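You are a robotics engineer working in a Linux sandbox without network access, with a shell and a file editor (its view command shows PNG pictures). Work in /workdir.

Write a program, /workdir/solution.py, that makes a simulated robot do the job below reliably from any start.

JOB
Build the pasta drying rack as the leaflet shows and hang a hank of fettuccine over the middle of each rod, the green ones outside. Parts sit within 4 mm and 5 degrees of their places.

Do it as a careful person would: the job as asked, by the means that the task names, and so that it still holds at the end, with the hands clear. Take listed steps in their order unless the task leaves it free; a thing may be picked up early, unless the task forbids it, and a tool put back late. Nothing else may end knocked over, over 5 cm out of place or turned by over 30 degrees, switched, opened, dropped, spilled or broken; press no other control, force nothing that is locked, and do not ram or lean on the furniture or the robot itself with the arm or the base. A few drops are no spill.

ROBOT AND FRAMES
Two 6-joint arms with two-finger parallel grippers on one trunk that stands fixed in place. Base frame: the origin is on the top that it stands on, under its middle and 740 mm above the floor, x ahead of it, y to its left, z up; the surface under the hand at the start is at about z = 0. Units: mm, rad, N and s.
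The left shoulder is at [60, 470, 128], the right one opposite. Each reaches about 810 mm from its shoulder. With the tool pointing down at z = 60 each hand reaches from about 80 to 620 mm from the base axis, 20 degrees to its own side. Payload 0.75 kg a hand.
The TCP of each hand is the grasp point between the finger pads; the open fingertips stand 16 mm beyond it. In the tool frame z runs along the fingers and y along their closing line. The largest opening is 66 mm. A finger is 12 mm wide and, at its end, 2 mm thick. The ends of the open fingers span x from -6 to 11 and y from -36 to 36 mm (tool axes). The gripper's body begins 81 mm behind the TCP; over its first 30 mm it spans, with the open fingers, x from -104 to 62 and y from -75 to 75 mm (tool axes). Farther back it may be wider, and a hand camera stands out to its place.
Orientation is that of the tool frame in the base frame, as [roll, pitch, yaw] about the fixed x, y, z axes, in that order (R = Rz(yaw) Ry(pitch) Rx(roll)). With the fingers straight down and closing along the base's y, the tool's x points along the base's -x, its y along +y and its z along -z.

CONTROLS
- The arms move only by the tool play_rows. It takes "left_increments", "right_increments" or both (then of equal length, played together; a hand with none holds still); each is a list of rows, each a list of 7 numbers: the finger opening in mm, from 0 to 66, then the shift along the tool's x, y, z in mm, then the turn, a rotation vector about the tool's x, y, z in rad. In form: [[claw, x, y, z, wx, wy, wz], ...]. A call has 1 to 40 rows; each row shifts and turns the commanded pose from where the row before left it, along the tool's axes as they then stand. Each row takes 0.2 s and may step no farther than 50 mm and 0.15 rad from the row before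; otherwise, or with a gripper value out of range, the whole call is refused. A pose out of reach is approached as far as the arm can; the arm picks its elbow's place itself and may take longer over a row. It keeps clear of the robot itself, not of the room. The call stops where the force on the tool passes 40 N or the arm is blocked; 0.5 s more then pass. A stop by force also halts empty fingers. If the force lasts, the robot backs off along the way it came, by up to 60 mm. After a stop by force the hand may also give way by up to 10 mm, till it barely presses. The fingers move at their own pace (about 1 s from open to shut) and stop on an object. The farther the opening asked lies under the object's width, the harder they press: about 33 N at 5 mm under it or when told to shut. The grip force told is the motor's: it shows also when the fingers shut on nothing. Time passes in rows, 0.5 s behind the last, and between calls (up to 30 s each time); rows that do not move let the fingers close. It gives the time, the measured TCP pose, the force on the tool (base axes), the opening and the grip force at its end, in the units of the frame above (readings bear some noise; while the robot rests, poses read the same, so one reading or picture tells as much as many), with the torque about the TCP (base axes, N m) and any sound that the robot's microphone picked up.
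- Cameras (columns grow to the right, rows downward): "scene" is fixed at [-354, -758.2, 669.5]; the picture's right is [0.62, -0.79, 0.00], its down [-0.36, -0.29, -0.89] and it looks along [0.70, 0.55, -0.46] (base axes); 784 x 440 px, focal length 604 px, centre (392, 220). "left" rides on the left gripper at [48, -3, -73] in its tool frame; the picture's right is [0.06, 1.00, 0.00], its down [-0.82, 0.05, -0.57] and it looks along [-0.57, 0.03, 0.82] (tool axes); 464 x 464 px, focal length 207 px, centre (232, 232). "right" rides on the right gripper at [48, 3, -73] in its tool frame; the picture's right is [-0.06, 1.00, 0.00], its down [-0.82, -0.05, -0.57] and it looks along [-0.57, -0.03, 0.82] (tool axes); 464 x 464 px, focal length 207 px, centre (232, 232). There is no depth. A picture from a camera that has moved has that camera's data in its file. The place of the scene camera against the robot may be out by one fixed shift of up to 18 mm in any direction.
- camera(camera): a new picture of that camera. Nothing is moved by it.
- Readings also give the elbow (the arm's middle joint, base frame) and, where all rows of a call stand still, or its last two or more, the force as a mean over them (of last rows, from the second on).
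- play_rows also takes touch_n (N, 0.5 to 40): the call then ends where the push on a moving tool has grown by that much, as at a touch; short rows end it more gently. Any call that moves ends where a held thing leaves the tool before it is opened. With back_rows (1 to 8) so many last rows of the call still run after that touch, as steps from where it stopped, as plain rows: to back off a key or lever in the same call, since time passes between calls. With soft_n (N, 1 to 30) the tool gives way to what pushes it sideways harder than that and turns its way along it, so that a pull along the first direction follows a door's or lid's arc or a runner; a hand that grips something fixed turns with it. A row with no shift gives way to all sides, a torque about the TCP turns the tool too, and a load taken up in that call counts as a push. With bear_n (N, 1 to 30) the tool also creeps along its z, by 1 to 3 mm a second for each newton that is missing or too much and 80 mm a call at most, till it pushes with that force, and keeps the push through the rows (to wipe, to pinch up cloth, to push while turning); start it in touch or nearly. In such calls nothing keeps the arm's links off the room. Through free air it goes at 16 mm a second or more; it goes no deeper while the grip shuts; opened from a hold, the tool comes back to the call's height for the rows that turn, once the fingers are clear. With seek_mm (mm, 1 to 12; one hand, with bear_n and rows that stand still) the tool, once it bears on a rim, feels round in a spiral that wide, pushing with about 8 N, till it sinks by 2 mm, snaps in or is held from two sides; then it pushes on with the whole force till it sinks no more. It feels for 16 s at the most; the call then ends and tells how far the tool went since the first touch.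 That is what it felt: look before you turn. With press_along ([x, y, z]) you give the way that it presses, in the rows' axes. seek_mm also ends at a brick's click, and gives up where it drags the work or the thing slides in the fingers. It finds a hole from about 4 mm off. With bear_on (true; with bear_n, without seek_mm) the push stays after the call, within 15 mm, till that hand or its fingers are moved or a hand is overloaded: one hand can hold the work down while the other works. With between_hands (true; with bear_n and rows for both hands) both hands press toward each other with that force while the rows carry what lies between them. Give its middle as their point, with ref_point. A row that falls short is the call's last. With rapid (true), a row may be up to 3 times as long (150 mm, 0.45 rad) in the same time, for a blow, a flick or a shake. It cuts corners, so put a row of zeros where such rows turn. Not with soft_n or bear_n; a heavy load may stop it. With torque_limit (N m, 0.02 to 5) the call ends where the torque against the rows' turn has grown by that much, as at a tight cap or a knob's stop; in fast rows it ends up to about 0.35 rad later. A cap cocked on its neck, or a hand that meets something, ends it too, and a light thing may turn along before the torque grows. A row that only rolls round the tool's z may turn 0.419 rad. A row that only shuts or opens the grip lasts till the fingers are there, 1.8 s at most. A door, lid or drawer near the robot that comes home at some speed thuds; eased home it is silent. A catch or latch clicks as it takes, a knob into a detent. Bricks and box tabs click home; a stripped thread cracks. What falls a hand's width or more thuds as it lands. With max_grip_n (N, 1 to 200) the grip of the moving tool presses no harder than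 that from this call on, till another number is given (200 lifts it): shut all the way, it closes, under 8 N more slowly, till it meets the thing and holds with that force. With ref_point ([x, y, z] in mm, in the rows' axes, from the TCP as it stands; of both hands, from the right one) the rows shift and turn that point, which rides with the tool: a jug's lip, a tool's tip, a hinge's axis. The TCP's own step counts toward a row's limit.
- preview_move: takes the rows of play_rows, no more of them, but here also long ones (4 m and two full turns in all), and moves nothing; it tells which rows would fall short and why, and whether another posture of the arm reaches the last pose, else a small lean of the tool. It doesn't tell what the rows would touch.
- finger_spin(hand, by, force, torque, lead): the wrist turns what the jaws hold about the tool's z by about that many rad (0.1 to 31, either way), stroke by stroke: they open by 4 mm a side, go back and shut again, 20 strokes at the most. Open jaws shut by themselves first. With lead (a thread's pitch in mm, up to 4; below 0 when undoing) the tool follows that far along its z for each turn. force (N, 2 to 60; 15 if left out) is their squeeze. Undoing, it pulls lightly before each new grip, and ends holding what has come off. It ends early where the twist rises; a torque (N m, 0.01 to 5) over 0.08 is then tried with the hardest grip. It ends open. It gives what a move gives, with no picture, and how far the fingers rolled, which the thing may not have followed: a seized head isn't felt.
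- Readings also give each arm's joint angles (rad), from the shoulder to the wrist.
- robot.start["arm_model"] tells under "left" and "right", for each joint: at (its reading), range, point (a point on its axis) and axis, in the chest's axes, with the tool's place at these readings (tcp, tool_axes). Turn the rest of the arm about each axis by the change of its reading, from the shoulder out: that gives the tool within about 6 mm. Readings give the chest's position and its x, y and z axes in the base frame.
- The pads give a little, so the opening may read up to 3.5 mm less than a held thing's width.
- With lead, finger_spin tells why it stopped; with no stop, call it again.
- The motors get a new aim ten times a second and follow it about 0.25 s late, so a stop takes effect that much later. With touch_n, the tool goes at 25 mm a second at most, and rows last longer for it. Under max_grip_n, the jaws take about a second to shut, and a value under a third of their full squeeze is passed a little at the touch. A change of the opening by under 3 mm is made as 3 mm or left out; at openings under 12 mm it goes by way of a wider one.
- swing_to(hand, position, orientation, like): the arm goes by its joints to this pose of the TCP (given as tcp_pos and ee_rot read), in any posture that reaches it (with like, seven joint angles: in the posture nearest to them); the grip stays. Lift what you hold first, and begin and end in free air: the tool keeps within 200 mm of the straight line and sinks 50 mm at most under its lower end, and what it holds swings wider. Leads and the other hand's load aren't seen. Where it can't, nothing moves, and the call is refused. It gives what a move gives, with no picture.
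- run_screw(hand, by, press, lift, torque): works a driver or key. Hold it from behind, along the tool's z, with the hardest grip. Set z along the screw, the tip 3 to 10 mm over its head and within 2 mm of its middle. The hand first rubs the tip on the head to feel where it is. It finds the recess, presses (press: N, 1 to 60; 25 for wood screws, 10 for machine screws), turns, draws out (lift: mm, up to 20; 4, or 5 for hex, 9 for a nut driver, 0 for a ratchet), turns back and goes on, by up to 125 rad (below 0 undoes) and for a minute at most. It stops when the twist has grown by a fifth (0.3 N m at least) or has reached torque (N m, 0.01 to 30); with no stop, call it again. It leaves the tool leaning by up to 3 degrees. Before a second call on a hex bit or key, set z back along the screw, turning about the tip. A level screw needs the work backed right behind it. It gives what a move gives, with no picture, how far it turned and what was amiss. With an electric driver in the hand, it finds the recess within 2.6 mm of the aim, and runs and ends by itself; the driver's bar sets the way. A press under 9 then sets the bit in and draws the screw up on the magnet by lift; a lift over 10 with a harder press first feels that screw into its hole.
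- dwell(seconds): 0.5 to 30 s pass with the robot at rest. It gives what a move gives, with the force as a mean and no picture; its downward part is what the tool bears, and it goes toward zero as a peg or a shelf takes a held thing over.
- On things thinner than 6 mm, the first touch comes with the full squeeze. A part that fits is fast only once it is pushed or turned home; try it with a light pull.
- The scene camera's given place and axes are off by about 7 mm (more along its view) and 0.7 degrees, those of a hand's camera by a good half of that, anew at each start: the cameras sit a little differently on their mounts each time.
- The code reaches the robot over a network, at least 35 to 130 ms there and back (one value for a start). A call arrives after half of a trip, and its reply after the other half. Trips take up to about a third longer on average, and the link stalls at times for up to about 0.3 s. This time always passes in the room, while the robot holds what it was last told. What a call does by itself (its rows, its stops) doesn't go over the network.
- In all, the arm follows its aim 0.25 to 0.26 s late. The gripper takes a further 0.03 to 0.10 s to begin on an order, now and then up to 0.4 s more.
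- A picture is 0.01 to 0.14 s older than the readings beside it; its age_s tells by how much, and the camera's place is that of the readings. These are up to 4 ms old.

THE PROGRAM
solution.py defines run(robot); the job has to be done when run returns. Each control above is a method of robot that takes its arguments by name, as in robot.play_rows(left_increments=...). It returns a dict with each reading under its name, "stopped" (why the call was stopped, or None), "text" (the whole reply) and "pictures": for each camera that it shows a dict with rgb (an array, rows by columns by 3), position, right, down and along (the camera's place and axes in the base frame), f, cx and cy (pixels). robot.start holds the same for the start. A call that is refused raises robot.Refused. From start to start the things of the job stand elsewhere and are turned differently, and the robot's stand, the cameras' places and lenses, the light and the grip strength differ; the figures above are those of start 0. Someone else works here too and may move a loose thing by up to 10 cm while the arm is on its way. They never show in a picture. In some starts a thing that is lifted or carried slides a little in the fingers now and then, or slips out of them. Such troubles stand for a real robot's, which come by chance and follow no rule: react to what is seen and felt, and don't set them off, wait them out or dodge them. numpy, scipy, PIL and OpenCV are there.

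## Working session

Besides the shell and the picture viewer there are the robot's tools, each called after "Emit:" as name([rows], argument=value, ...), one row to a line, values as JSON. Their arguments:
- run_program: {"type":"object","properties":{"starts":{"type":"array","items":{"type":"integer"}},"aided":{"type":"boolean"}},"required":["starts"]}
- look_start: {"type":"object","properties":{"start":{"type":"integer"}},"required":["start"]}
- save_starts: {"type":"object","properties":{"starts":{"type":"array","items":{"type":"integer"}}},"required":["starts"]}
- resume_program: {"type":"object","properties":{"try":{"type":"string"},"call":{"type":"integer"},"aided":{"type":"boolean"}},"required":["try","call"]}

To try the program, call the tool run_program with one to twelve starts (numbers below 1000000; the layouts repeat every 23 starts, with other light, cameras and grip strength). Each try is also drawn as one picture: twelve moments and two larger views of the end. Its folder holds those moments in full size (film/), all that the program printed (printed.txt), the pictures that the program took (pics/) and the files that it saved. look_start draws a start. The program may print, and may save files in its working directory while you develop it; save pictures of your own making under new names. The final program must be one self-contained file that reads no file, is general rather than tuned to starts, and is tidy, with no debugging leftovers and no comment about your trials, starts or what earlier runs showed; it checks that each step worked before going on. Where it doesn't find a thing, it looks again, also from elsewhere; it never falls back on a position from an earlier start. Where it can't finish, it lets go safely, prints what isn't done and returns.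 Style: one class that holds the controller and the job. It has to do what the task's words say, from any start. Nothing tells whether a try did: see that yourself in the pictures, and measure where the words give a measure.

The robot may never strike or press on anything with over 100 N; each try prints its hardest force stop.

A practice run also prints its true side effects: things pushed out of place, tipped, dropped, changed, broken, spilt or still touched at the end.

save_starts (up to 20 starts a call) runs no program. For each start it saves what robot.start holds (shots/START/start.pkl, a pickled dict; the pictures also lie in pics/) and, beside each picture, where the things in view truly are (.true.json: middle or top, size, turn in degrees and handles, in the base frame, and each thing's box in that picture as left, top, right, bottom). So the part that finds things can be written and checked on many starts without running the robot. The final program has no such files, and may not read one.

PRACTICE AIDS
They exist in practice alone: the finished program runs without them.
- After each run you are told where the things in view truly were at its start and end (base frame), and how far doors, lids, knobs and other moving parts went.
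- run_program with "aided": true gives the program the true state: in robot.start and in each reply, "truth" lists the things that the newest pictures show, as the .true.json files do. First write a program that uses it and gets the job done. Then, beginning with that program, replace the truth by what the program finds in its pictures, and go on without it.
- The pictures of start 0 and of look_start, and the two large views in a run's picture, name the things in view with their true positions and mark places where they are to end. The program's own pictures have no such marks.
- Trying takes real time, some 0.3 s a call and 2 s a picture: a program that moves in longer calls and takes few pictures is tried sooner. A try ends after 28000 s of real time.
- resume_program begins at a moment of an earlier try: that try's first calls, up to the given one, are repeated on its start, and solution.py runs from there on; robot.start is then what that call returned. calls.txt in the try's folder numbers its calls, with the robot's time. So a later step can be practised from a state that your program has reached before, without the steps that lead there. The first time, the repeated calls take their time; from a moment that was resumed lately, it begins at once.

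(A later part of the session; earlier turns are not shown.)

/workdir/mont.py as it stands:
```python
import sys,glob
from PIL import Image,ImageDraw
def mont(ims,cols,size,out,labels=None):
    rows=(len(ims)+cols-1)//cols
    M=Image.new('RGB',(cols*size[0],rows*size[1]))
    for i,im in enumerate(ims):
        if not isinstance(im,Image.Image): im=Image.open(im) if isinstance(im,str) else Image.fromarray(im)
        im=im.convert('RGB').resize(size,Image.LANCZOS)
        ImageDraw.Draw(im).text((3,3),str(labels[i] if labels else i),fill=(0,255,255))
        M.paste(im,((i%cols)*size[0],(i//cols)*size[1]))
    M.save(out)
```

View /workdir/runs/039_start305/film.png

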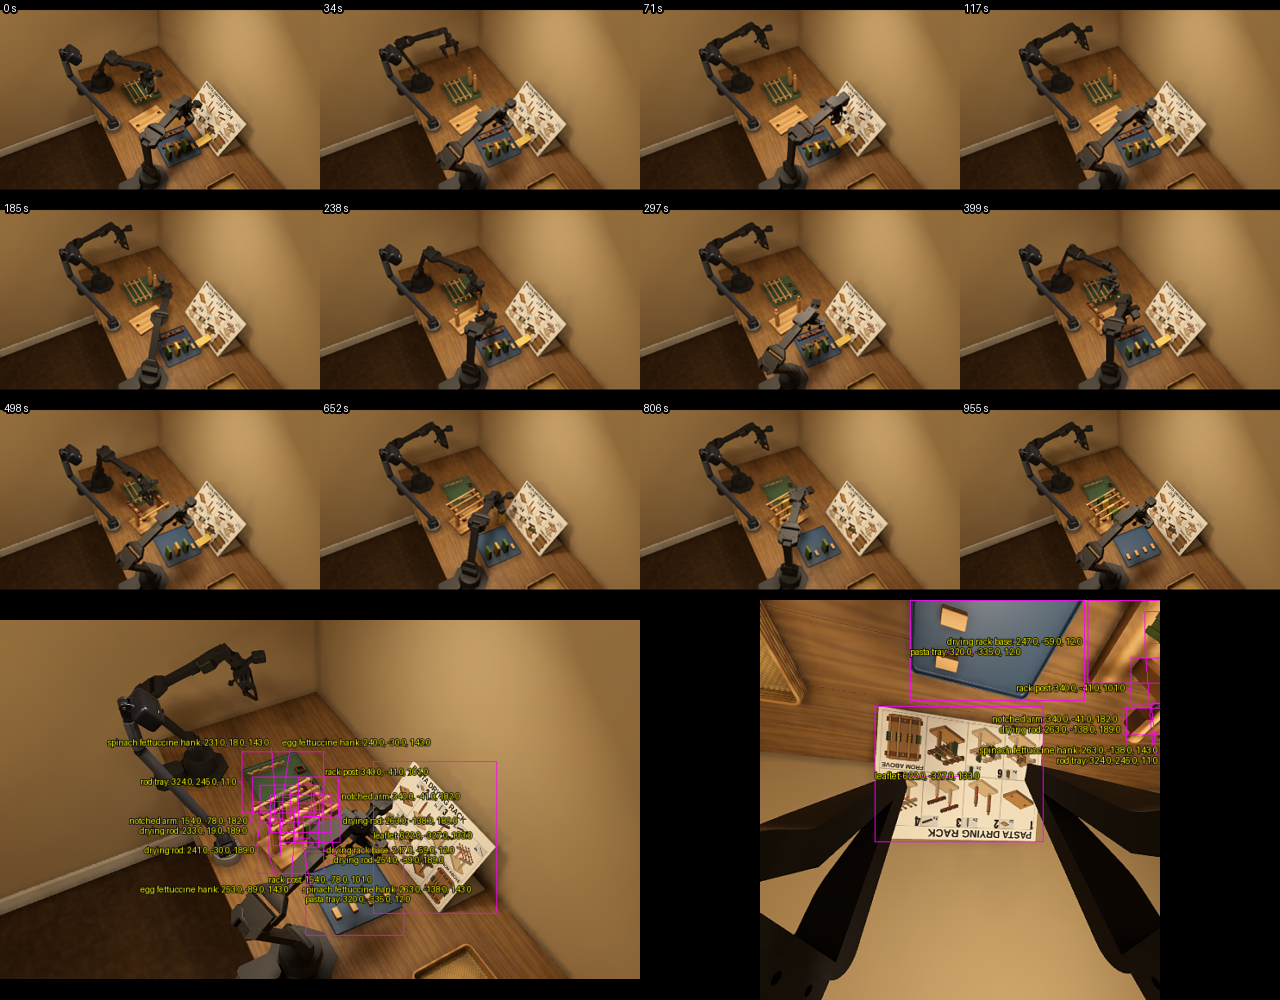

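Emit:
run_program(starts=[312,313,314,315,316,317,318,319,320,321,322,328])

```text
start 312: the program ran to its end; ended at 791 s after 485 calls; force stops 0; side effects: none; picture: runs/040_start312/film.png
truly, at the start (base frame, mm): drying rack base middle [367.0, -35.0, 12.0], turned -16.0 degrees; rack post middle [415.0, 278.0, 101.0], turned -85.0 degrees; notched arm middle [325.0, -247.0, 17.0], turned -90.0 degrees; rack post middle [423.0, 183.0, 101.0], turned -85.0 degrees; notched arm middle [325.0, -307.0, 17.0], turned -90.0 degrees; drying rod middle [230.0, 242.0, 22.0], turned -85.0 degrees; spinach fettuccine hank middle [235.0, -395.0, 59.0], turned -90.0 degrees; drying rod middle [273.0, 245.0, 22.0], turned -85.0 degrees; egg fettuccine hank middle [295.0, -395.0, 59.0], turned -90.0 degrees; drying rod middle [316.0, 249.0, 22.0], turned -85.0 degrees; egg fettuccine hank middle [493.0, -396.0, 39.0], turned -90.0 degrees; drying rod middle [359.0, 253.0, 22.0], turned -85.0 degrees; spinach fettuccine hank middle [355.0, -395.0, 59.0], turned -90.0 degrees; rod tray middle [325.0, 250.0, 11.0], turned -85.0 degrees; pasta tray middle [325.0, -335.0, 12.0], turned -90.0 degrees
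truly, at the end (base frame, mm): drying rack base middle [368.0, -35.0, 12.0], turned -16.0 degrees; rack post middle [459.0, -60.0, 101.0], turned -15.0 degrees; notched arm middle [276.0, -9.0, 182.0], turned 165.0 degrees; rack post middle [276.0, -9.0, 101.0], turned -105.0 degrees; notched arm middle [459.0, -60.0, 182.0], turned 165.0 degrees; drying rod middle [359.0, -64.0, 189.0], turned 164.0 degrees; spinach fettuccine hank middle [346.0, -112.0, 143.0], turned -15.0 degrees; drying rod middle [377.0, -6.0, 189.0], turned -16.0 degrees; egg fettuccine hank middle [359.0, -64.0, 143.0], turned -16.0 degrees; drying rod middle [388.0, 43.0, 189.0], turned 164.0 degrees; egg fettuccine hank middle [377.0, -6.0, 143.0], turned -16.0 degrees; drying rod middle [347.0, -112.0, 189.0], turned 165.0 degrees; spinach fettuccine hank middle [389.0, 43.0, 143.0], turned -16.0 degrees; pasta tray middle [325.0, -335.0, 12.0], turned -90.0 degrees; rod tray middle [324.0, 250.0, 11.0], turned -85.0 degrees; leaflet middle [610.0, -380.0, 133.0], turned -90.0 degrees
The rack is built and the pasta hangs on it.

start 313: the program ran to its end; ended at 779 s after 479 calls; force stops 0; side effects: none; picture: runs/040_start313/film.png
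truly, at the start (base frame, mm): drying rack base middle [281.0, -49.0, 12.0], turned 95.0 degrees; rack post middle [417.0, 265.0, 101.0], turned -90.0 degrees; notched arm middle [325.0, -247.0, 17.0], turned -90.0 degrees; rack post middle [417.0, 170.0, 101.0], turned -90.0 degrees; notched arm middle [325.0, -307.0, 17.0], turned -90.0 degrees; drying rod middle [230.0, 245.0, 22.0], turned -90.0 degrees; spinach fettuccine hank middle [235.0, -395.0, 59.0], turned -90.0 degrees; drying rod middle [273.0, 245.0, 22.0], turned -90.0 degrees; egg fettuccine hank middle [295.0, -395.0, 59.0], turned -90.0 degrees; drying rod middle [316.0, 245.0, 22.0], turned -90.0 degrees; egg fettuccine hank middle [415.0, -395.0, 59.0], turned -90.0 degrees; drying rod middle [359.0, 245.0, 22.0], turned -90.0 degrees; spinach fettuccine hank middle [355.0, -395.0, 59.0], turned -90.0 degrees; pasta tray middle [325.0, -335.0, 12.0], turned -90.0 degrees; rod tray middle [325.0, 245.0, 11.0], turned -90.0 degrees; leaflet middle [613.0, -373.0, 133.0], turned -91.0 degrees
truly, at the end (base frame, mm): drying rack base middle [281.0, -49.0, 12.0], turned 95.0 degrees; rack post middle [290.0, -143.0, 101.0], turned -85.0 degrees; notched arm middle [290.0, -143.0, 182.0], turned -85.0 degrees; rack post middle [273.0, 46.0, 101.0], turned -84.0 degrees; notched arm middle [273.0, 46.0, 182.0], turned 95.0 degrees; drying rod middle [361.0, -41.0, 189.0], turned 95.0 degrees; spinach fettuccine hank middle [202.0, -56.0, 143.0], turned 95.0 degrees; drying rod middle [202.0, -57.0, 189.0], turned 95.0 degrees; egg fettuccine hank middle [311.0, -46.0, 143.0], turned -85.0 degrees; drying rod middle [311.0, -47.0, 189.0], turned 95.0 degrees; egg fettuccine hank middle [251.0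, -50.0, 143.0], turned -85.0 degrees; drying rod middle [251.0, -49.0, 189.0], turned 95.0 degrees; spinach fettuccine hank middle [361.0, -42.0, 143.0], turned -85.0 degrees; pasta tray middle [325.0, -335.0, 12.0], turned -90.0 degrees; rod tray middle [325.0, 245.0, 11.0], turned -90.0 degrees; leaflet middle [613.0, -373.0, 133.0], turned -91.0 degrees
The rack is built and the pasta hangs on it.

start 314: the program ran to its end; ended at 717 s after 452 calls; force stops 0; side effects: none; picture: runs/040_start314/film.png
truly, at the start (base frame, mm): drying rack base middle [253.0, -43.0, 12.0], turned -96.0 degrees; rack post middle [422.0, 266.0, 101.0], turned -91.0 degrees; notched arm middle [326.0, -237.0, 17.0], turned -90.0 degrees; rack post middle [421.0, 171.0, 101.0], turned -91.0 degrees; notched arm middle [326.0, -297.0, 17.0], turned -90.0 degrees; drying rod middle [235.0, 249.0, 22.0], turned -91.0 degrees; spinach fettuccine hank middle [236.0, -385.0, 59.0], turned -90.0 degrees; drying rod middle [278.0, 248.0, 22.0], turned -91.0 degrees; egg fettuccine hank middle [296.0, -385.0, 59.0], turned -90.0 degrees; drying rod middle [321.0, 248.0, 22.0], turned -91.0 degrees; egg fettuccine hank middle [416.0, -385.0, 59.0], turned -90.0 degrees; drying rod middle [364.0, 247.0, 22.0], turned -91.0 degrees; spinach fettuccine hank middle [356.0, -385.0, 59.0], turned -90.0 degrees; pasta tray middle [326.0, -325.0, 12.0], turned -90.0 degrees; leaflet middle [614.0, -430.0, 133.0], turned -88.0 degrees; rod tray middle [330.0, 247.0, 11.0], turned -91.0 degrees
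truly, at the end (base frame, mm): drying rack base middle [253.0, -43.0, 12.0], turned -96.0 degrees; rack post middle [243.0, -138.0, 101.0], turned -96.0 degrees; notched arm middle [243.0, -137.0, 182.0], turned 84.0 degrees; rack post middle [264.0, 51.0, 101.0], turned -96.0 degrees; notched arm middle [264.0, 51.0, 182.0], turned 84.0 degrees; drying rod middle [332.0, -53.0, 189.0], turned 84.0 degrees; spinach fettuccine hank middle [332.0, -54.0, 143.0], turned 84.0 degrees; drying rod middle [174.0, -34.0, 189.0], turned 84.0 degrees; egg fettuccine hank middle [223.0, -41.0, 143.0], turned -96.0 degrees; drying rod middle [283.0, -47.0, 189.0], turned 84.0 degrees; egg fettuccine hank middle [283.0, -48.0, 143.0], turned -96.0 degrees; drying rod middle [223.0, -41.0, 189.0], turned 84.0 degrees; spinach fettuccine hank middle [174.0, -37.0, 143.0], turned -96.0 degrees; pasta tray middle [326.0, -325.0, 12.0], turned -90.0 degrees; rod tray middle [330.0, 247.0, 11.0], turned -91.0 degrees; leaflet middle [614.0, -430.0, 133.0], turned -88.0 degrees
The rack is built and the pasta hangs on it.

start 315: the program ran to its end; ended at 1028 s after 582 calls; force stops 0; side effects: none; picture: runs/040_start315/film.png
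truly, at the start (base frame, mm): drying rack base middle [394.0, -52.0, 12.0], turned -75.0 degrees; rack post middle [417.0, 265.0, 101.0], turned -90.0 degrees; notched arm middle [327.0, -251.0, 17.0], turned -91.0 degrees; rack post middle [417.0, 170.0, 101.0], turned -90.0 degrees; notched arm middle [326.0, -311.0, 17.0], turned -91.0 degrees; drying rod middle [230.0, 245.0, 22.0], turned -90.0 degrees; spinach fettuccine hank middle [235.0, -398.0, 59.0], turned -91.0 degrees; drying rod middle [273.0, 245.0, 22.0], turned -90.0 degrees; egg fettuccine hank middle [295.0, -398.0, 59.0], turned -91.0 degrees; drying rod middle [316.0, 245.0, 22.0], turned -90.0 degrees; egg fettuccine hank middle [415.0, -400.0, 59.0], turned -91.0 degrees; drying rod middle [359.0, 245.0, 22.0], turned -90.0 degrees; spinach fettuccine hank middle [355.0, -399.0, 59.0], turned -91.0 degrees; rod tray middle [325.0, 245.0, 11.0], turned -90.0 degrees; pasta tray middle [326.0, -339.0, 12.0], turned -91.0 degrees
truly, at the end (base frame, mm): drying rack base middle [394.0, -52.0, 12.0], turned -75.0 degrees; rack post middle [418.0, -144.0, 101.0], turned -75.0 degrees; notched arm middle [369.0, 40.0, 182.0], turned 105.0 degrees; rack post middle [369.0, 40.0, 101.0], turned 15.0 degrees; notched arm middle [418.0, -144.0, 182.0], turned 105.0 degrees; drying rod middle [316.0, -73.0, 189.0], turned 105.0 degrees; spinach fettuccine hank middle [317.0, -74.0, 143.0], turned 105.0 degrees; drying rod middle [471.0, -33.0, 189.0], turned -75.0 degrees; egg fettuccine hank middle [364.0, -60.0, 143.0], turned 105.0 degrees; drying rod middle [364.0, -60.0, 189.0], turned 105.0 degrees; egg fettuccine hank middle [423.0, -45.0, 143.0], turned -75.0 degrees; drying rod middle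 [423.0, -45.0, 189.0], turned 105.0 degrees; spinach fettuccine hank middle [471.0, -32.0, 143.0], turned -75.0 degrees; pasta tray middle [326.0, -339.0, 12.0], turned -91.0 degrees; rod tray middle [326.0, 245.0, 11.0], turned -90.0 degrees; leaflet middle [614.0, -384.0, 133.0], turned -90.0 degrees
Trouble: the post has left the right hand
Trouble: a post is not to be seen
Trouble: a post is not to be seen
Trouble: the right camera cannot get a view
Trouble: a post is not to be seen
Trouble: there is no post left to take
Trouble: there is no clear way for the right arm
The rack is built and the pasta hangs on it.

start 316: the program ran to its end; ended at 807 s after 475 calls; force stops 0; side effects: none; picture: runs/040_start316/film.png
truly, at the start (base frame, mm): drying rack base middle [350.0, -48.0, 12.0], turned 125.0 degrees; rack post middle [417.0, 265.0, 101.0], turned -90.0 degrees; notched arm middle [323.0, -250.0, 17.0], turned -91.0 degrees; rack post middle [417.0, 170.0, 101.0], turned -90.0 degrees; notched arm middle [322.0, -310.0, 17.0], turned -91.0 degrees; drying rod middle [230.0, 245.0, 22.0], turned -90.0 degrees; spinach fettuccine hank middle [231.0, -397.0, 59.0], turned -91.0 degrees; drying rod middle [273.0, 245.0, 22.0], turned -90.0 degrees; egg fettuccine hank middle [291.0, -397.0, 59.0], turned -91.0 degrees; drying rod middle [316.0, 245.0, 22.0], turned -90.0 degrees; egg fettuccine hank middle [411.0, -398.0, 59.0], turned -91.0 degrees; drying rod middle [359.0, 245.0, 22.0], turned -90.0 degrees; spinach fettuccine hank middle [351.0, -398.0, 59.0], turned -91.0 degrees; rod tray middle [325.0, 245.0, 11.0], turned -90.0 degrees; pasta tray middle [322.0, -338.0, 12.0], turned -91.0 degrees; leaflet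 middle [610.0, -391.0, 133.0], turned -91.0 degrees
truly, at the end (base frame, mm): drying rack base middle [350.0, -48.0, 12.0], turned 125.0 degrees; rack post middle [295.0, 30.0, 101.0], turned -144.0 degrees; notched arm middle [405.0, -125.0, 182.0], turned 126.0 degrees; rack post middle [405.0, -125.0, 101.0], turned -54.0 degrees; notched arm middle [295.0, 29.0, 182.0], turned -54.0 degrees; drying rod middle [415.0, 0.0, 189.0], turned 125.0 degrees; spinach fettuccine hank middle [284.0, -94.0, 143.0], turned 125.0 degrees; drying rod middle [284.0, -95.0, 189.0], turned -55.0 degrees; egg fettuccine hank middle [325.0, -65.0, 143.0], turned 125.0 degrees; drying rod middle [373.0, -28.0, 189.0], turned 125.0 degrees; egg fettuccine hank middle [374.0, -29.0, 143.0], turned -55.0 degrees; drying rod middle [325.0, -65.0, 189.0], turned 125.0 degrees; spinach fettuccine hank middle [415.0, -1.0, 143.0], turned -55.0 degrees; pasta tray middle [322.0, -338.0, 12.0], turned -91.0 degrees; rod tray middle [324.0, 245.0, 11.0], turned -90.0 degrees; leaflet middle [610.0, -391.0, 133.0], turned -91.0 degrees
The rack is built and the pasta hangs on it.

start 317: the program ran to its end; ended at 1510 s after 692 calls; force stops 0; side effects: none; picture: runs/040_start317/film.png
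truly, at the start (base frame, mm): drying rack base middle [333.0, -105.0, 12.0], turned 138.0 degrees; rack post middle [417.0, 215.0, 101.0], turned -90.0 degrees; notched arm middle [323.0, -316.0, 17.0], turned -92.0 degrees; rack post middle [417.0, 120.0, 101.0], turned -90.0 degrees; notched arm middle [320.0, -376.0, 17.0], turned -92.0 degrees; drying rod middle [230.0, 195.0, 22.0], turned -90.0 degrees; spinach fettuccine hank middle [227.0, -460.0, 59.0], turned -92.0 degrees; drying rod middle [273.0, 195.0, 22.0], turned -90.0 degrees; egg fettuccine hank middle [287.0, -463.0, 59.0], turned -92.0 degrees; drying rod middle [316.0, 195.0, 22.0], turned -90.0 degrees; egg fettuccine hank middle [407.0, -467.0, 59.0], turned -92.0 degrees; drying rod middle [359.0, 195.0, 22.0], turned -90.0 degrees; spinach fettuccine hank middle [347.0, -465.0, 59.0], turned -92.0 degrees; pasta tray middle [319.0, -404.0, 12.0], turned -92.0 degrees; leaflet middle [617.0, -414.0, 133.0], turned -90.0 degrees; rod tray middle [325.0, 195.0, 11.0], turned -90.0 degrees
truly, at the end (base frame, mm): drying rack base middle [417.0, -125.0, 12.0], turned 99.0 degrees; rack post middle [402.0, -33.0, 101.0], turned -170.0 degrees; notched arm middle [432.0, -219.0, 182.0], turned -82.0 degrees; rack post middle [432.0, -219.0, 101.0], turned 99.0 degrees; notched arm middle [402.0, -35.0, 182.0], turned 101.0 degrees; drying rod middle [178.0, -65.0, 17.0], turned -73.0 degrees; spinach fettuccine hank middle [227.0, -460.0, 59.0], turned -92.0 degrees; drying rod middle [497.0, -115.0, 189.0], turned -81.0 degrees; egg fettuccine hank middle [287.0, -463.0, 59.0], turned -92.0 degrees; drying rod middle [271.0, -110.0, 22.0], turned 42.0 degrees; egg fettuccine hank middle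 [303.0, -122.0, 27.0], turned 80.0 degrees; drying rod middle [338.0, -136.0, 189.0], turned -81.0 degrees; spinach fettuccine hank middle [347.0, -465.0, 59.0], turned -92.0 degrees; pasta tray middle [319.0, -404.0, 12.0], turned -92.0 degrees; leaflet middle [617.0, -414.0, 133.0], turned -90.0 degrees; rod tray middle [324.0, 195.0, 11.0], turned -90.0 degrees
Trouble: the yellow hank has shifted in the fingers
Trouble: the right arm was stopped: out of reach
Trouble: a yellow hank is not to be seen
Trouble: a base is not to be seen
Trouble: a base is not to be seen
Trouble: a base is not to be seen
Trouble: a base is not to be seen
Trouble: a yellow hank is not to be seen
Trouble: a yellow hank is not to be seen
Trouble: a yellow hank is not to be seen
Trouble: a bar is not to be seen
Trouble: a bar is not to be seen
Trouble: a bar is not to be seen
Trouble: the left camera cannot get a view
Trouble: a bar is not to be seen
Trouble: a bar is not to be seen
Trouble: a bar is not to be seen
Trouble: a bar is not to be seen
Trouble: a post is not to be seen
Trouble: a post is not to be seen
Trouble: a post is not to be seen
Trouble: a post is not to be seen
Trouble: a post is not to be seen
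Not done: a post is not placed; a post is not placed; a bar is no longer seen in its place; a bar is no longer seen in its place; a rod is no longer seen in its place; a rod is no longer seen in its place; a rod is no longer seen in its place; a rod is no longer seen in its place; a yellow hank is not placed; a yellow hank is not placed; a green hank is not placed; a green hank is not placed.

start 318: the program ran to its end; ended at 756 s after 442 calls; force stops 0; side effects: none; picture: runs/040_start318/film.png
truly, at the start (base frame, mm): drying rack base middle [370.0, -98.0, 12.0], turned -98.0 degrees; rack post middle [417.0, 215.0, 101.0], turned -90.0 degrees; notched arm middle [325.0, -290.0, 17.0], turned -92.0 degrees; rack post middle [417.0, 120.0, 101.0], turned -90.0 degrees; notched arm middle [323.0, -350.0, 17.0], turned -92.0 degrees; drying rod middle [230.0, 195.0, 22.0], turned -90.0 degrees; spinach fettuccine hank middle [228.0, -434.0, 59.0], turned -92.0 degrees; drying rod middle [273.0, 195.0, 22.0], turned -90.0 degrees; egg fettuccine hank middle [289.0, -437.0, 59.0], turned -92.0 degrees; drying rod middle [316.0, 195.0, 22.0], turned -90.0 degrees; egg fettuccine hank middle [409.0, -442.0, 59.0], turned -92.0 degrees; drying rod middle [359.0, 195.0, 22.0], turned -90.0 degrees; spinach fettuccine hank middle [349.0, -439.0, 59.0], turned -92.0 degrees; pasta tray middle [322.0, -378.0, 12.0], turned -92.0 degrees; rod tray middle [325.0, 195.0, 11.0], turned -90.0 degrees; leaflet middle [615.0, -453.0, 133.0], turned -88.0 degrees
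truly, at the end (base frame, mm): drying rack base middle [370.0, -98.0, 12.0], turned -98.0 degrees; rack post middle [384.0, -4.0, 101.0], turned -98.0 degrees; notched arm middle [384.0, -4.0, 182.0], turned -98.0 degrees; rack post middle [357.0, -191.0, 101.0], turned -98.0 degrees; notched arm middle [357.0, -191.0, 182.0], turned 81.0 degrees; drying rod middle [291.0, -87.0, 189.0], turned 82.0 degrees; spinach fettuccine hank middle [449.0, -110.0, 143.0], turned 82.0 degrees; drying rod middle [400.0, -102.0, 189.0], turned 82.0 degrees; egg fettuccine hank middle [341.0, -92.0, 143.0], turned 82.0 degrees; drying rod middle [341.0, -92.0, 189.0], turned -98.0 degrees; egg fettuccine hank middle [400.0, -103.0, 143.0], turned -98.0 degrees; drying rod middle [449.0, -109.0, 189.0], turned 82.0 degrees; spinach fettuccine hank middle [291.0, -87.0, 143.0], turned -98.0 degrees; pasta tray middle [322.0, -378.0, 12.0], turned -92.0 degrees; rod tray middle [325.0, 195.0, 11.0], turned -90.0 degrees; leaflet middle [615.0, -453.0, 133.0], turned -88.0 degrees
The rack is built and the pasta hangs on it.

start 319: the program ran to its end; ended at 776 s after 465 calls; force stops 0; side effects: none; picture: runs/040_start319/film.png
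truly, at the start (base frame, mm): drying rack base middle [293.0, -132.0, 12.0], turned 17.0 degrees; rack post middle [417.0, 165.0, 101.0], turned -90.0 degrees; notched arm middle [339.0, -337.0, 17.0], turned -94.0 degrees; rack post middle [417.0, 70.0, 101.0], turned -90.0 degrees; notched arm middle [335.0, -397.0, 17.0], turned -94.0 degrees; drying rod middle [230.0, 145.0, 22.0], turned -90.0 degrees; spinach fettuccine hank middle [239.0, -478.0, 59.0], turned -94.0 degrees; drying rod middle [273.0, 145.0, 22.0], turned -90.0 degrees; egg fettuccine hank middle [298.0, -483.0, 59.0], turned -94.0 degrees; drying rod middle [316.0, 145.0, 22.0], turned -90.0 degrees; egg fettuccine hank middle [418.0, -491.0, 59.0], turned -94.0 degrees; drying rod middle [359.0, 145.0, 22.0], turned -90.0 degrees; spinach fettuccine hank middle [358.0, -487.0, 59.0], turned -94.0 degrees; pasta tray middle [333.0, -425.0, 12.0], turned -94.0 degrees; rod tray middle [325.0, 145.0, 11.0], turned -90.0 degrees; leaflet middle [613.0, -468.0, 133.0], turned -89.0 degrees
truly, at the end (base frame, mm): drying rack base middle [293.0, -132.0, 12.0], turned 17.0 degrees; rack post middle [384.0, -104.0, 101.0], turned -74.0 degrees; notched arm middle [203.0, -159.0, 182.0], turned 17.0 degrees; rack post middle [203.0, -159.0, 101.0], turned -73.0 degrees; notched arm middle [384.0, -104.0, 182.0], turned 17.0 degrees; drying rod middle [301.0, -160.0, 189.0], turned -163.0 degrees; spinach fettuccine hank middle [317.0, -208.0, 143.0], turned 17.0 degrees; drying rod middle [285.0, -102.0, 189.0], turned 17.0 degrees; egg fettuccine hank middle [301.0, -160.0, 143.0], turned -163.0 degrees; drying rod middle [316.0, -208.0, 189.0], turned -163.0 degrees; egg fettuccine hank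 middle [285.0, -102.0, 143.0], turned 17.0 degrees; drying rod middle [270.0, -55.0, 189.0], turned -163.0 degrees; spinach fettuccine hank middle [269.0, -55.0, 143.0], turned -163.0 degrees; pasta tray middle [333.0, -425.0, 12.0], turned -94.0 degrees; leaflet middle [613.0, -468.0, 133.0], turned -89.0 degrees; rod tray middle [325.0, 145.0, 11.0], turned -90.0 degrees
The rack is built and the pasta hangs on it.

start 320: the program ran to its end; ended at 690 s after 437 calls; force stops 0; side effects: none; picture: runs/040_start320/film.png
truly, at the start (base frame, mm): drying rack base middle [309.0, -86.0, 12.0], turned -1.0 degrees; rack post middle [420.0, 270.0, 101.0], turned -91.0 degrees; notched arm middle [334.0, -229.0, 17.0], turned -95.0 degrees; rack post middle [418.0, 175.0, 101.0], turned -91.0 degrees; notched arm middle [329.0, -289.0, 17.0], turned -95.0 degrees; drying rod middle [233.0, 253.0, 22.0], turned -91.0 degrees; spinach fettuccine hank middle [233.0, -370.0, 59.0], turned -95.0 degrees; drying rod middle [276.0, 253.0, 22.0], turned -91.0 degrees; egg fettuccine hank middle [292.0, -375.0, 59.0], turned -95.0 degrees; drying rod middle [319.0, 252.0, 22.0], turned -91.0 degrees; egg fettuccine hank middle [412.0, -384.0, 59.0], turned -95.0 degrees; drying rod middle [362.0, 251.0, 22.0], turned -91.0 degrees; spinach fettuccine hank middle [352.0, -379.0, 59.0], turned -95.0 degrees; pasta tray middle [327.0, -317.0, 12.0], turned -95.0 degrees; rod tray middle [328.0, 251.0, 11.0], turned -91.0 degrees; leaflet middle [610.0, -380.0, 133.0], turned -90.0 degrees
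truly, at the end (base frame, mm): drying rack base middle [309.0, -87.0, 12.0], turned -1.0 degrees; rack post middle [404.0, -89.0, 101.0], turned -91.0 degrees; notched arm middle [215.0, -85.0, 182.0], turned -1.0 degrees; rack post middle [215.0, -85.0, 101.0], turned -91.0 degrees; notched arm middle [404.0, -88.0, 182.0], turned -1.0 degrees; drying rod middle [308.0, -117.0, 189.0], turned 179.0 degrees; spinach fettuccine hank middle [308.0, -167.0, 143.0], turned -1.0 degrees; drying rod middle [310.0, -7.0, 189.0], turned -1.0 degrees; egg fettuccine hank middle [308.0, -118.0, 143.0], turned 179.0 degrees; drying rod middle [309.0, -56.0, 189.0], turned 179.0 degrees; egg fettuccine hank middle [309.0, -56.0, 143.0], turned -1.0 degrees; drying rod middle [308.0, -167.0, 189.0], turned -1.0 degrees; spinach fettuccine hank middle [310.0, -7.0, 143.0], turned 179.0 degrees; pasta tray middle [327.0, -317.0, 12.0], turned -95.0 degrees; rod tray middle [328.0, 251.0, 11.0], turned -91.0 degrees; leaflet middle [610.0, -380.0, 133.0], turned -90.0 degrees
The rack is built and the pasta hangs on it.

start 321: the program ran to its end; ended at 726 s after 427 calls; force stops 0; side effects: none; picture: runs/040_start321/film.png
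truly, at the start (base frame, mm): drying rack base middle [249.0, -69.0, 12.0], turned -13.0 degrees; rack post middle [429.0, 271.0, 101.0], turned -88.0 degrees; notched arm middle [336.0, -261.0, 17.0], turned -95.0 degrees; rack post middle [433.0, 176.0, 101.0], turned -88.0 degrees; notched arm middle [331.0, -321.0, 17.0], turned -95.0 degrees; drying rod middle [243.0, 244.0, 22.0], turned -88.0 degrees; spinach fettuccine hank middle [233.0, -400.0, 59.0], turned -95.0 degrees; drying rod middle [286.0, 245.0, 22.0], turned -88.0 degrees; egg fettuccine hank middle [293.0, -405.0, 59.0], turned -95.0 degrees; drying rod middle [329.0, 247.0, 22.0], turned -88.0 degrees; egg fettuccine hank middle [412.0, -416.0, 59.0], turned -95.0 degrees; drying rod middle [372.0, 249.0, 22.0], turned -88.0 degrees; spinach fettuccine hank middle [353.0, -411.0, 59.0], turned -95.0 degrees; rod tray middle [338.0, 248.0, 11.0], turned -88.0 degrees; pasta tray middle [328.0, -348.0, 12.0], turned -95.0 degrees; leaflet middle [612.0, -373.0, 133.0], turned -91.0 degrees
truly, at the end (base frame, mm): drying rack base middle [249.0, -69.0, 12.0], turned -13.0 degrees; rack post middle [342.0, -91.0, 101.0], turned -103.0 degrees; notched arm middle [157.0, -48.0, 182.0], turned -13.0 degrees; rack post middle [157.0, -48.0, 101.0], turned -103.0 degrees; notched arm middle [341.0, -91.0, 182.0], turned -13.0 degrees; drying rod middle [254.0, -39.0, 189.0], turned 167.0 degrees; spinach fettuccine hank middle [267.0, 8.0, 143.0], turned -13.0 degrees; drying rod middle [232.0, -147.0, 189.0], turned -13.0 degrees; egg fettuccine hank middle [243.0, -99.0, 143.0], turned -13.0 degrees; drying rod middle [268.0, 8.0, 189.0], turned 167.0 degrees; egg fettuccine hank middle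 [255.0, -39.0, 143.0], turned 167.0 degrees; drying rod middle [242.0, -99.0, 189.0], turned -13.0 degrees; spinach fettuccine hank middle [232.0, -147.0, 143.0], turned 167.0 degrees; pasta tray middle [328.0, -348.0, 12.0], turned -95.0 degrees; rod tray middle [338.0, 248.0, 11.0], turned -88.0 degrees; leaflet middle [612.0, -373.0, 133.0], turned -91.0 degrees
The rack is built and the pasta hangs on it.

start 322: the program ran to its end; ended at 917 s after 503 calls; force stops 0; side effects: none; picture: runs/040_start322/film.png
truly, at the start (base frame, mm): drying rack base middle [363.0, -72.0, 12.0], turned 164.0 degrees; rack post middle [425.0, 217.0, 101.0], turned -91.0 degrees; notched arm middle [333.0, -289.0, 17.0], turned -95.0 degrees; rack post middle [424.0, 122.0, 101.0], turned -91.0 degrees; notched arm middle [327.0, -349.0, 17.0], turned -95.0 degrees; drying rod middle [238.0, 199.0, 22.0], turned -91.0 degrees; spinach fettuccine hank middle [229.0, -428.0, 59.0], turned -95.0 degrees; drying rod middle [281.0, 198.0, 22.0], turned -91.0 degrees; egg fettuccine hank middle [289.0, -434.0, 59.0], turned -95.0 degrees; drying rod middle [324.0, 198.0, 22.0], turned -91.0 degrees; egg fettuccine hank middle [408.0, -445.0, 59.0], turned -95.0 degrees; drying rod middle [367.0, 197.0, 22.0], turned -91.0 degrees; spinach fettuccine hank middle [349.0, -439.0, 59.0], turned -95.0 degrees; pasta tray middle [324.0, -377.0, 12.0], turned -95.0 degrees; rod tray middle [333.0, 198.0, 11.0], turned -91.0 degrees; leaflet middle [616.0, -462.0, 133.0], turned -89.0 degrees
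truly, at the end (base frame, mm): drying rack base middle [362.0, -74.0, 12.0], turned 163.0 degrees; rack post middle [271.0, -46.0, 101.0], turned -107.0 degrees; notched arm middle [271.0, -46.0, 182.0], turned -17.0 degrees; rack post middle [453.0, -101.0, 101.0], turned 163.0 degrees; notched arm middle [453.0, -101.0, 182.0], turned -18.0 degrees; drying rod middle [386.0, 3.0, 189.0], turned -17.0 degrees; spinach fettuccine hank middle [386.0, 3.0, 143.0], turned -17.0 degrees; drying rod middle [339.0, -150.0, 189.0], turned 163.0 degrees; egg fettuccine hank middle [370.0, -44.0, 143.0], turned 163.0 degrees; drying rod middle [353.0, -102.0, 189.0], turned 163.0 degrees; egg fettuccine hank middle [354.0, -103.0, 143.0], turned 163.0 degrees; drying rod middle [371.0, -45.0, 189.0], turned 163.0 degrees; spinach fettuccine hank middle [339.0, -150.0, 143.0], turned -17.0 degrees; pasta tray middle [324.0, -377.0, 12.0], turned -95.0 degrees; leaflet middle [616.0, -462.0, 133.0], turned -89.0 degrees; rod tray middle [332.0, 198.0, 11.0], turned -91.0 degrees
Trouble: the right arm was stopped: stopped in row 7 (right hand): the held thing left the tool; the commanded pose is now the measured one
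Trouble: the bar is not where it was
The rack is built and the pasta hangs on it.

start 328: the program ran to its end; ended at 732 s after 433 calls; force stops 0; side effects: none; picture: runs/040_start328/film.png
truly, at the start (base frame, mm): drying rack base middle [247.0, -60.0, 12.0], turned -169.0 degrees; rack post middle [417.0, 265.0, 101.0], turned -90.0 degrees; notched arm middle [325.0, -247.0, 17.0], turned -92.0 degrees; rack post middle [417.0, 170.0, 101.0], turned -90.0 degrees; notched arm middle [322.0, -327.0, 17.0], turned 80.0 degrees; drying rod middle [230.0, 245.0, 22.0], turned -90.0 degrees; spinach fettuccine hank middle [229.0, -391.0, 59.0], turned -92.0 degrees; drying rod middle [273.0, 245.0, 22.0], turned -90.0 degrees; egg fettuccine hank middle [288.0, -394.0, 59.0], turned -92.0 degrees; drying rod middle [316.0, 245.0, 22.0], turned -90.0 degrees; egg fettuccine hank middle [490.0, -405.0, 35.0], turned -92.0 degrees; drying rod middle [359.0, 245.0, 22.0], turned -90.0 degrees; spinach fettuccine hank middle [348.0, -396.0, 59.0], turned -92.0 degrees; rod tray middle [325.0, 245.0, 11.0], turned -90.0 degrees; pasta tray middle [321.0, -335.0, 12.0], turned -92.0 degrees; leaflet middle [614.0, -326.0, 133.0], turned -91.0 degrees
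truly, at the end (base frame, mm): drying rack base middle [247.0, -58.0, 12.0], turned -169.0 degrees; rack post middle [340.0, -40.0, 101.0], turned -79.0 degrees; notched arm middle [154.0, -76.0, 182.0], turned -170.0 degrees; rack post middle [154.0, -76.0, 101.0], turned -79.0 degrees; notched arm middle [340.0, -40.0, 182.0], turned -169.0 degrees; drying rod middle [244.0, -28.0, 189.0], turned 11.0 degrees; spinach fettuccine hank middle [261.0, -136.0, 143.0], turned 11.0 degrees; drying rod middle [234.0, 22.0, 189.0], turned 11.0 degrees; egg fettuccine hank middle [254.0, -87.0, 143.0], turned -169.0 degrees; drying rod middle [261.0, -137.0, 189.0], turned 11.0 degrees; egg fettuccine hank middle [243.0, -28.0, 143.0], turned -169.0 degrees; drying rod middle [254.0, -87.0, 189.0], turned 11.0 degrees; spinach fettuccine hank middle [233.0, 21.0, 143.0], turned 11.0 degrees; pasta tray middle [321.0, -335.0, 12.0], turned -92.0 degrees; rod tray middle [325.0, 245.0, 11.0], turned -90.0 degrees; leaflet middle [615.0, -326.0, 133.0], turned -91.0 degrees
The rack is built and the pasta hangs on it.
```

```bash
cd /workdir && ls runs/040_start317 runs/040_start317/film; ls runs/040_start317/pics | wc -l; head -5 runs/040_start317/calls.txt; grep -n -i "reach\|stop" runs/040_start317/calls.txt | head; cat runs/040_start317/printed.txt | head -5; cat raw.py
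```

```text
runs/040_start317:
calls.txt
film
film.png
pics
printed.txt
solution.py

runs/040_start317/film:
00_0s.png
01_76s.png
02_141s.png
03_180s.png
04_248s.png
05_354s.png
06_494s.png
07_682s.png
08_961s.png
09_1137s.png
10_1346s.png
11_1510s.png
502
1 0.1 s camera
2 0.3 s camera
3 2.8 s play_rows
4 5.2 s play_rows
5 5.3 s camera
Trouble: the yellow hank has shifted in the fingers
Trouble: the right arm was stopped: out of reach
Trouble: a yellow hank is not to be seen
Trouble: a base is not to be seen
Trouble: a base is not to be seen
import sys,glob
from mont import mont
run=sys.argv[1];a,b=map(int,sys.argv[2:4]);step=int(sys.argv[4]) if len(sys.argv)>4 else 1
L=[l.split() for l in open(f'runs/{run}/calls.txt')]
cams=[int(l[0]) for l in L if l[-1]=='camera']
fs=[f for f in sorted(glob.glob(f'runs/{run}/pics/*.png'),key=lambda f:int(f.split('/')[-1].split('_')[0])) if '/000_' not in f]
print(len(cams),len(fs));cams=cams[-len(fs):]
sel=[(f,n) for f,n in zip(fs,cams) if a<=n<=b][::step]
mont([f for f,n in sel],8,(240,240),'v/a.jpg',[f'{n}{f[-8]}' for f,n in sel])
```

View /workdir/runs/040_start317/film.png

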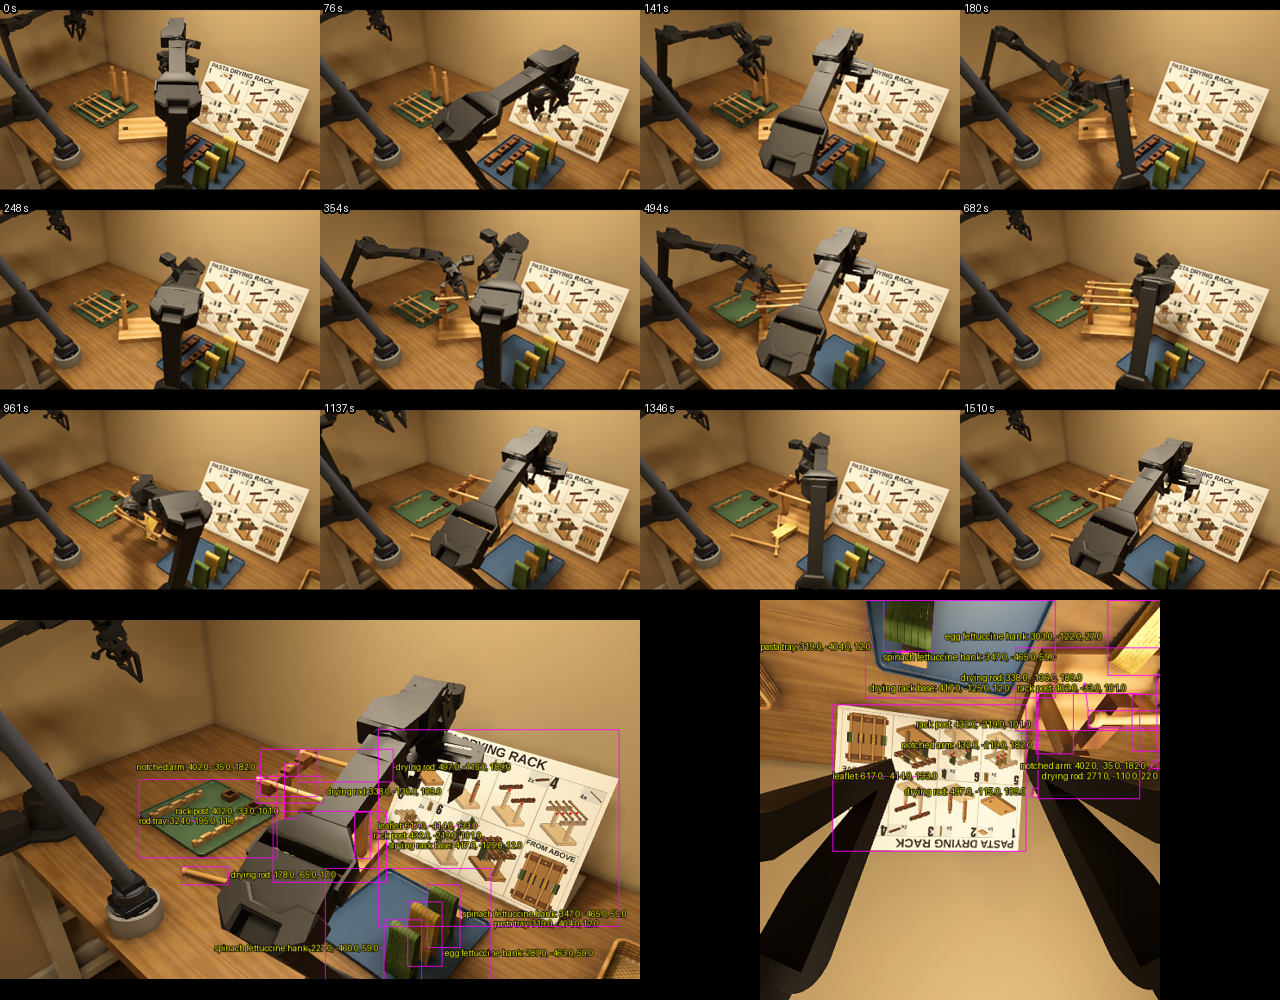

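```bash
cd /workdir && awk '$2>640 && $2<1060' runs/040_start317/calls.txt | awk '{printf "%s:%d%s ", $1,$2,substr($4,1,1)}'; echo; A=$(awk '$2>670' runs/040_start317/calls.txt | head -1 | cut -d' ' -f1); B=$(awk '$2>1040' runs/040_start317/calls.txt | head -1 | cut -d' ' -f1); python3 raw.py 040_start317 $A $B
```

```text
386:640p 387:642p 388:642c 389:642c 390:646p 391:646c 392:646c 393:648p 394:648p 395:650p 396:651p 397:651c 398:652c 399:655p 400:656p 401:657p 402:658p 403:659p 404:660p 405:661p 406:661c 407:661c 408:663p 409:663p 410:664p 411:665p 412:666p 413:666c 414:666c 415:668p 416:669p 417:670p 418:671p 419:672p 420:674p 421:676d 422:678p 423:682p 424:685p 425:685c 426:689p 427:689c 428:695p 429:695c 430:713p 431:715p 432:717p 433:718p 434:721p 435:721c 436:725p 437:725c 438:730p 439:730c 440:737p 441:739p 442:740p 443:744p 444:744c 445:748p 446:748c 447:753p 448:753c 449:760p 450:762p 451:765p 452:769p 453:769c 454:770p 455:773p 456:773c 457:774p 458:777p 459:777c 460:783p 461:785p 462:788p 463:791p 464:791c 465:795p 466:795c 467:800p 468:800c 469:806p 470:808p 471:809p 472:811p 473:811c 474:815p 475:815c 476:820p 477:820c 478:836p 479:836c 480:841p 481:841c 482:855p 483:857p 484:860p 485:864p 486:864c 487:865p 488:868p 489:868c 490:869p 491:872p 492:872c 493:886p 494:888p 495:888c 496:890p 497:894p 498:894c 499:904p 500:906p 501:913p 502:916p 503:916c 504:919p 505:919c 506:925p 507:925c 508:942p 509:942c 510:948p 511:948c 512:960p 513:962p 514:965p 515:966p 516:968p 517:968c 518:971p 519:971c 520:974p 521:974c 522:989p 523:991p 524:992p 525:995p 526:995c 527:998p 528:998c 529:1002p 530:1002c 531:1017p 532:1018p 533:1019p 534:1022p 535:1022c 536:1025p 537:1025c 538:1029p 539:1029c 540:1043p 541:1046p 542:1048p 543:1050p 544:1052p 545:1054p 546:1056p 547:1056c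 548:1059p 549:1059c 
248 248
```

View /workdir/v/a.jpg

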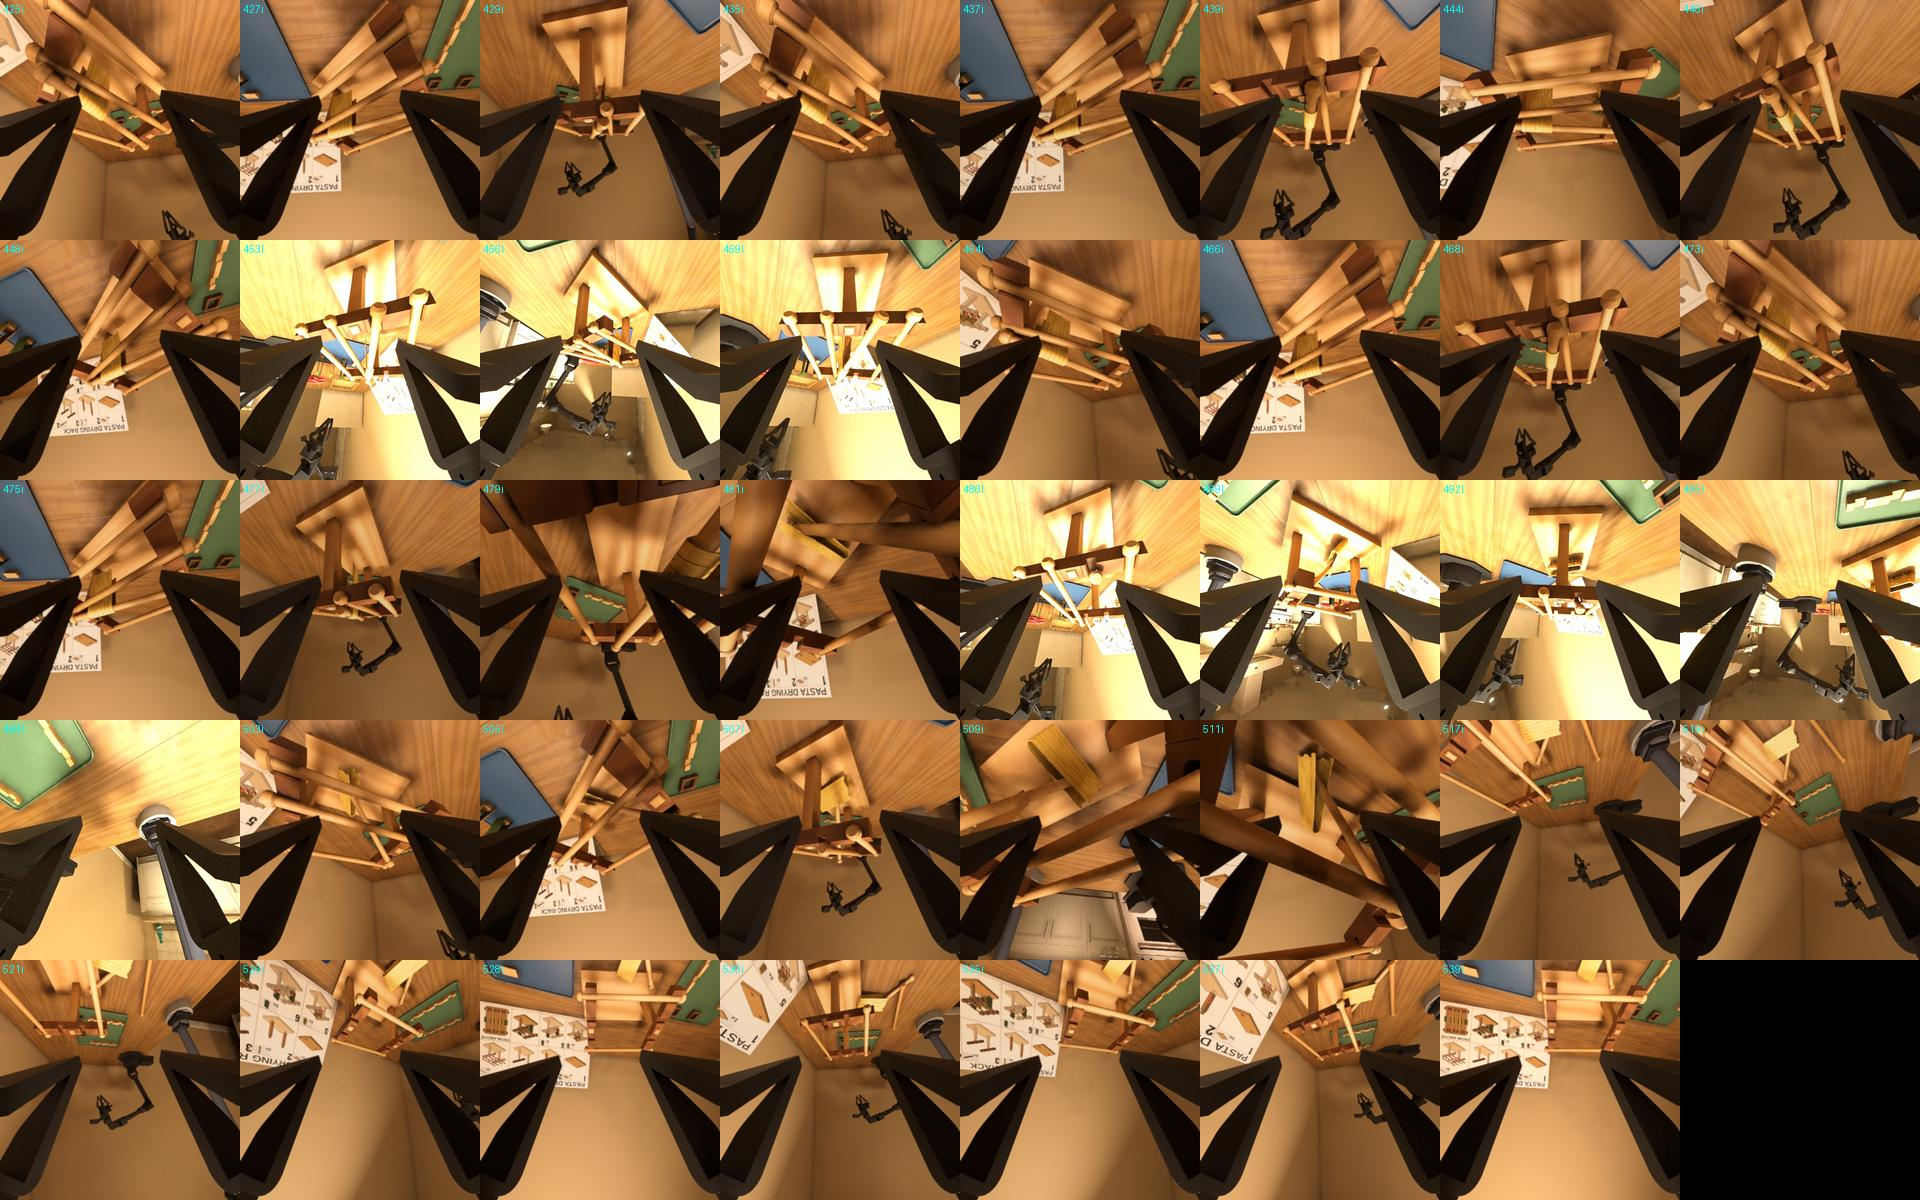

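```bash
cd /workdir && awk '$1>345 && $1<424' runs/040_start317/calls.txt | awk '{printf "%s:%d%s ", $1,$2,substr($4,1,1)}'; echo; sed -i 's/mont(\[f for f,n in sel\],8,(240,240)/W=int(sys.argv[5]) if len(sys.argv)>5 else 8;mont([f for f,n in sel],W,(1920\/\/W,)*2/' raw.py; python3 raw.py 040_start317 366 427 1 6
```

```text
346:600d 347:602p 348:606p 349:606c 350:607p 351:607c 352:609p 353:609c 354:609c 355:611p 356:612p 357:612p 358:613p 359:614p 360:615p 361:616p 362:616c 363:617c 364:619p 365:620p 366:621p 367:621p 368:622p 369:622c 370:623c 371:626p 372:626c 373:627c 374:628p 375:629p 376:631p 377:632p 378:633p 379:634p 380:635p 381:635c 382:635c 383:636p 384:637p 385:638p 386:640p 387:642p 388:642c 389:642c 390:646p 391:646c 392:646c 393:648p 394:648p 395:650p 396:651p 397:651c 398:652c 399:655p 400:656p 401:657p 402:658p 403:659p 404:660p 405:661p 406:661c 407:661c 408:663p 409:663p 410:664p 411:665p 412:666p 413:666c 414:666c 415:668p 416:669p 417:670p 418:671p 419:672p 420:674p 421:676d 422:678p 423:682p 
248 248
```

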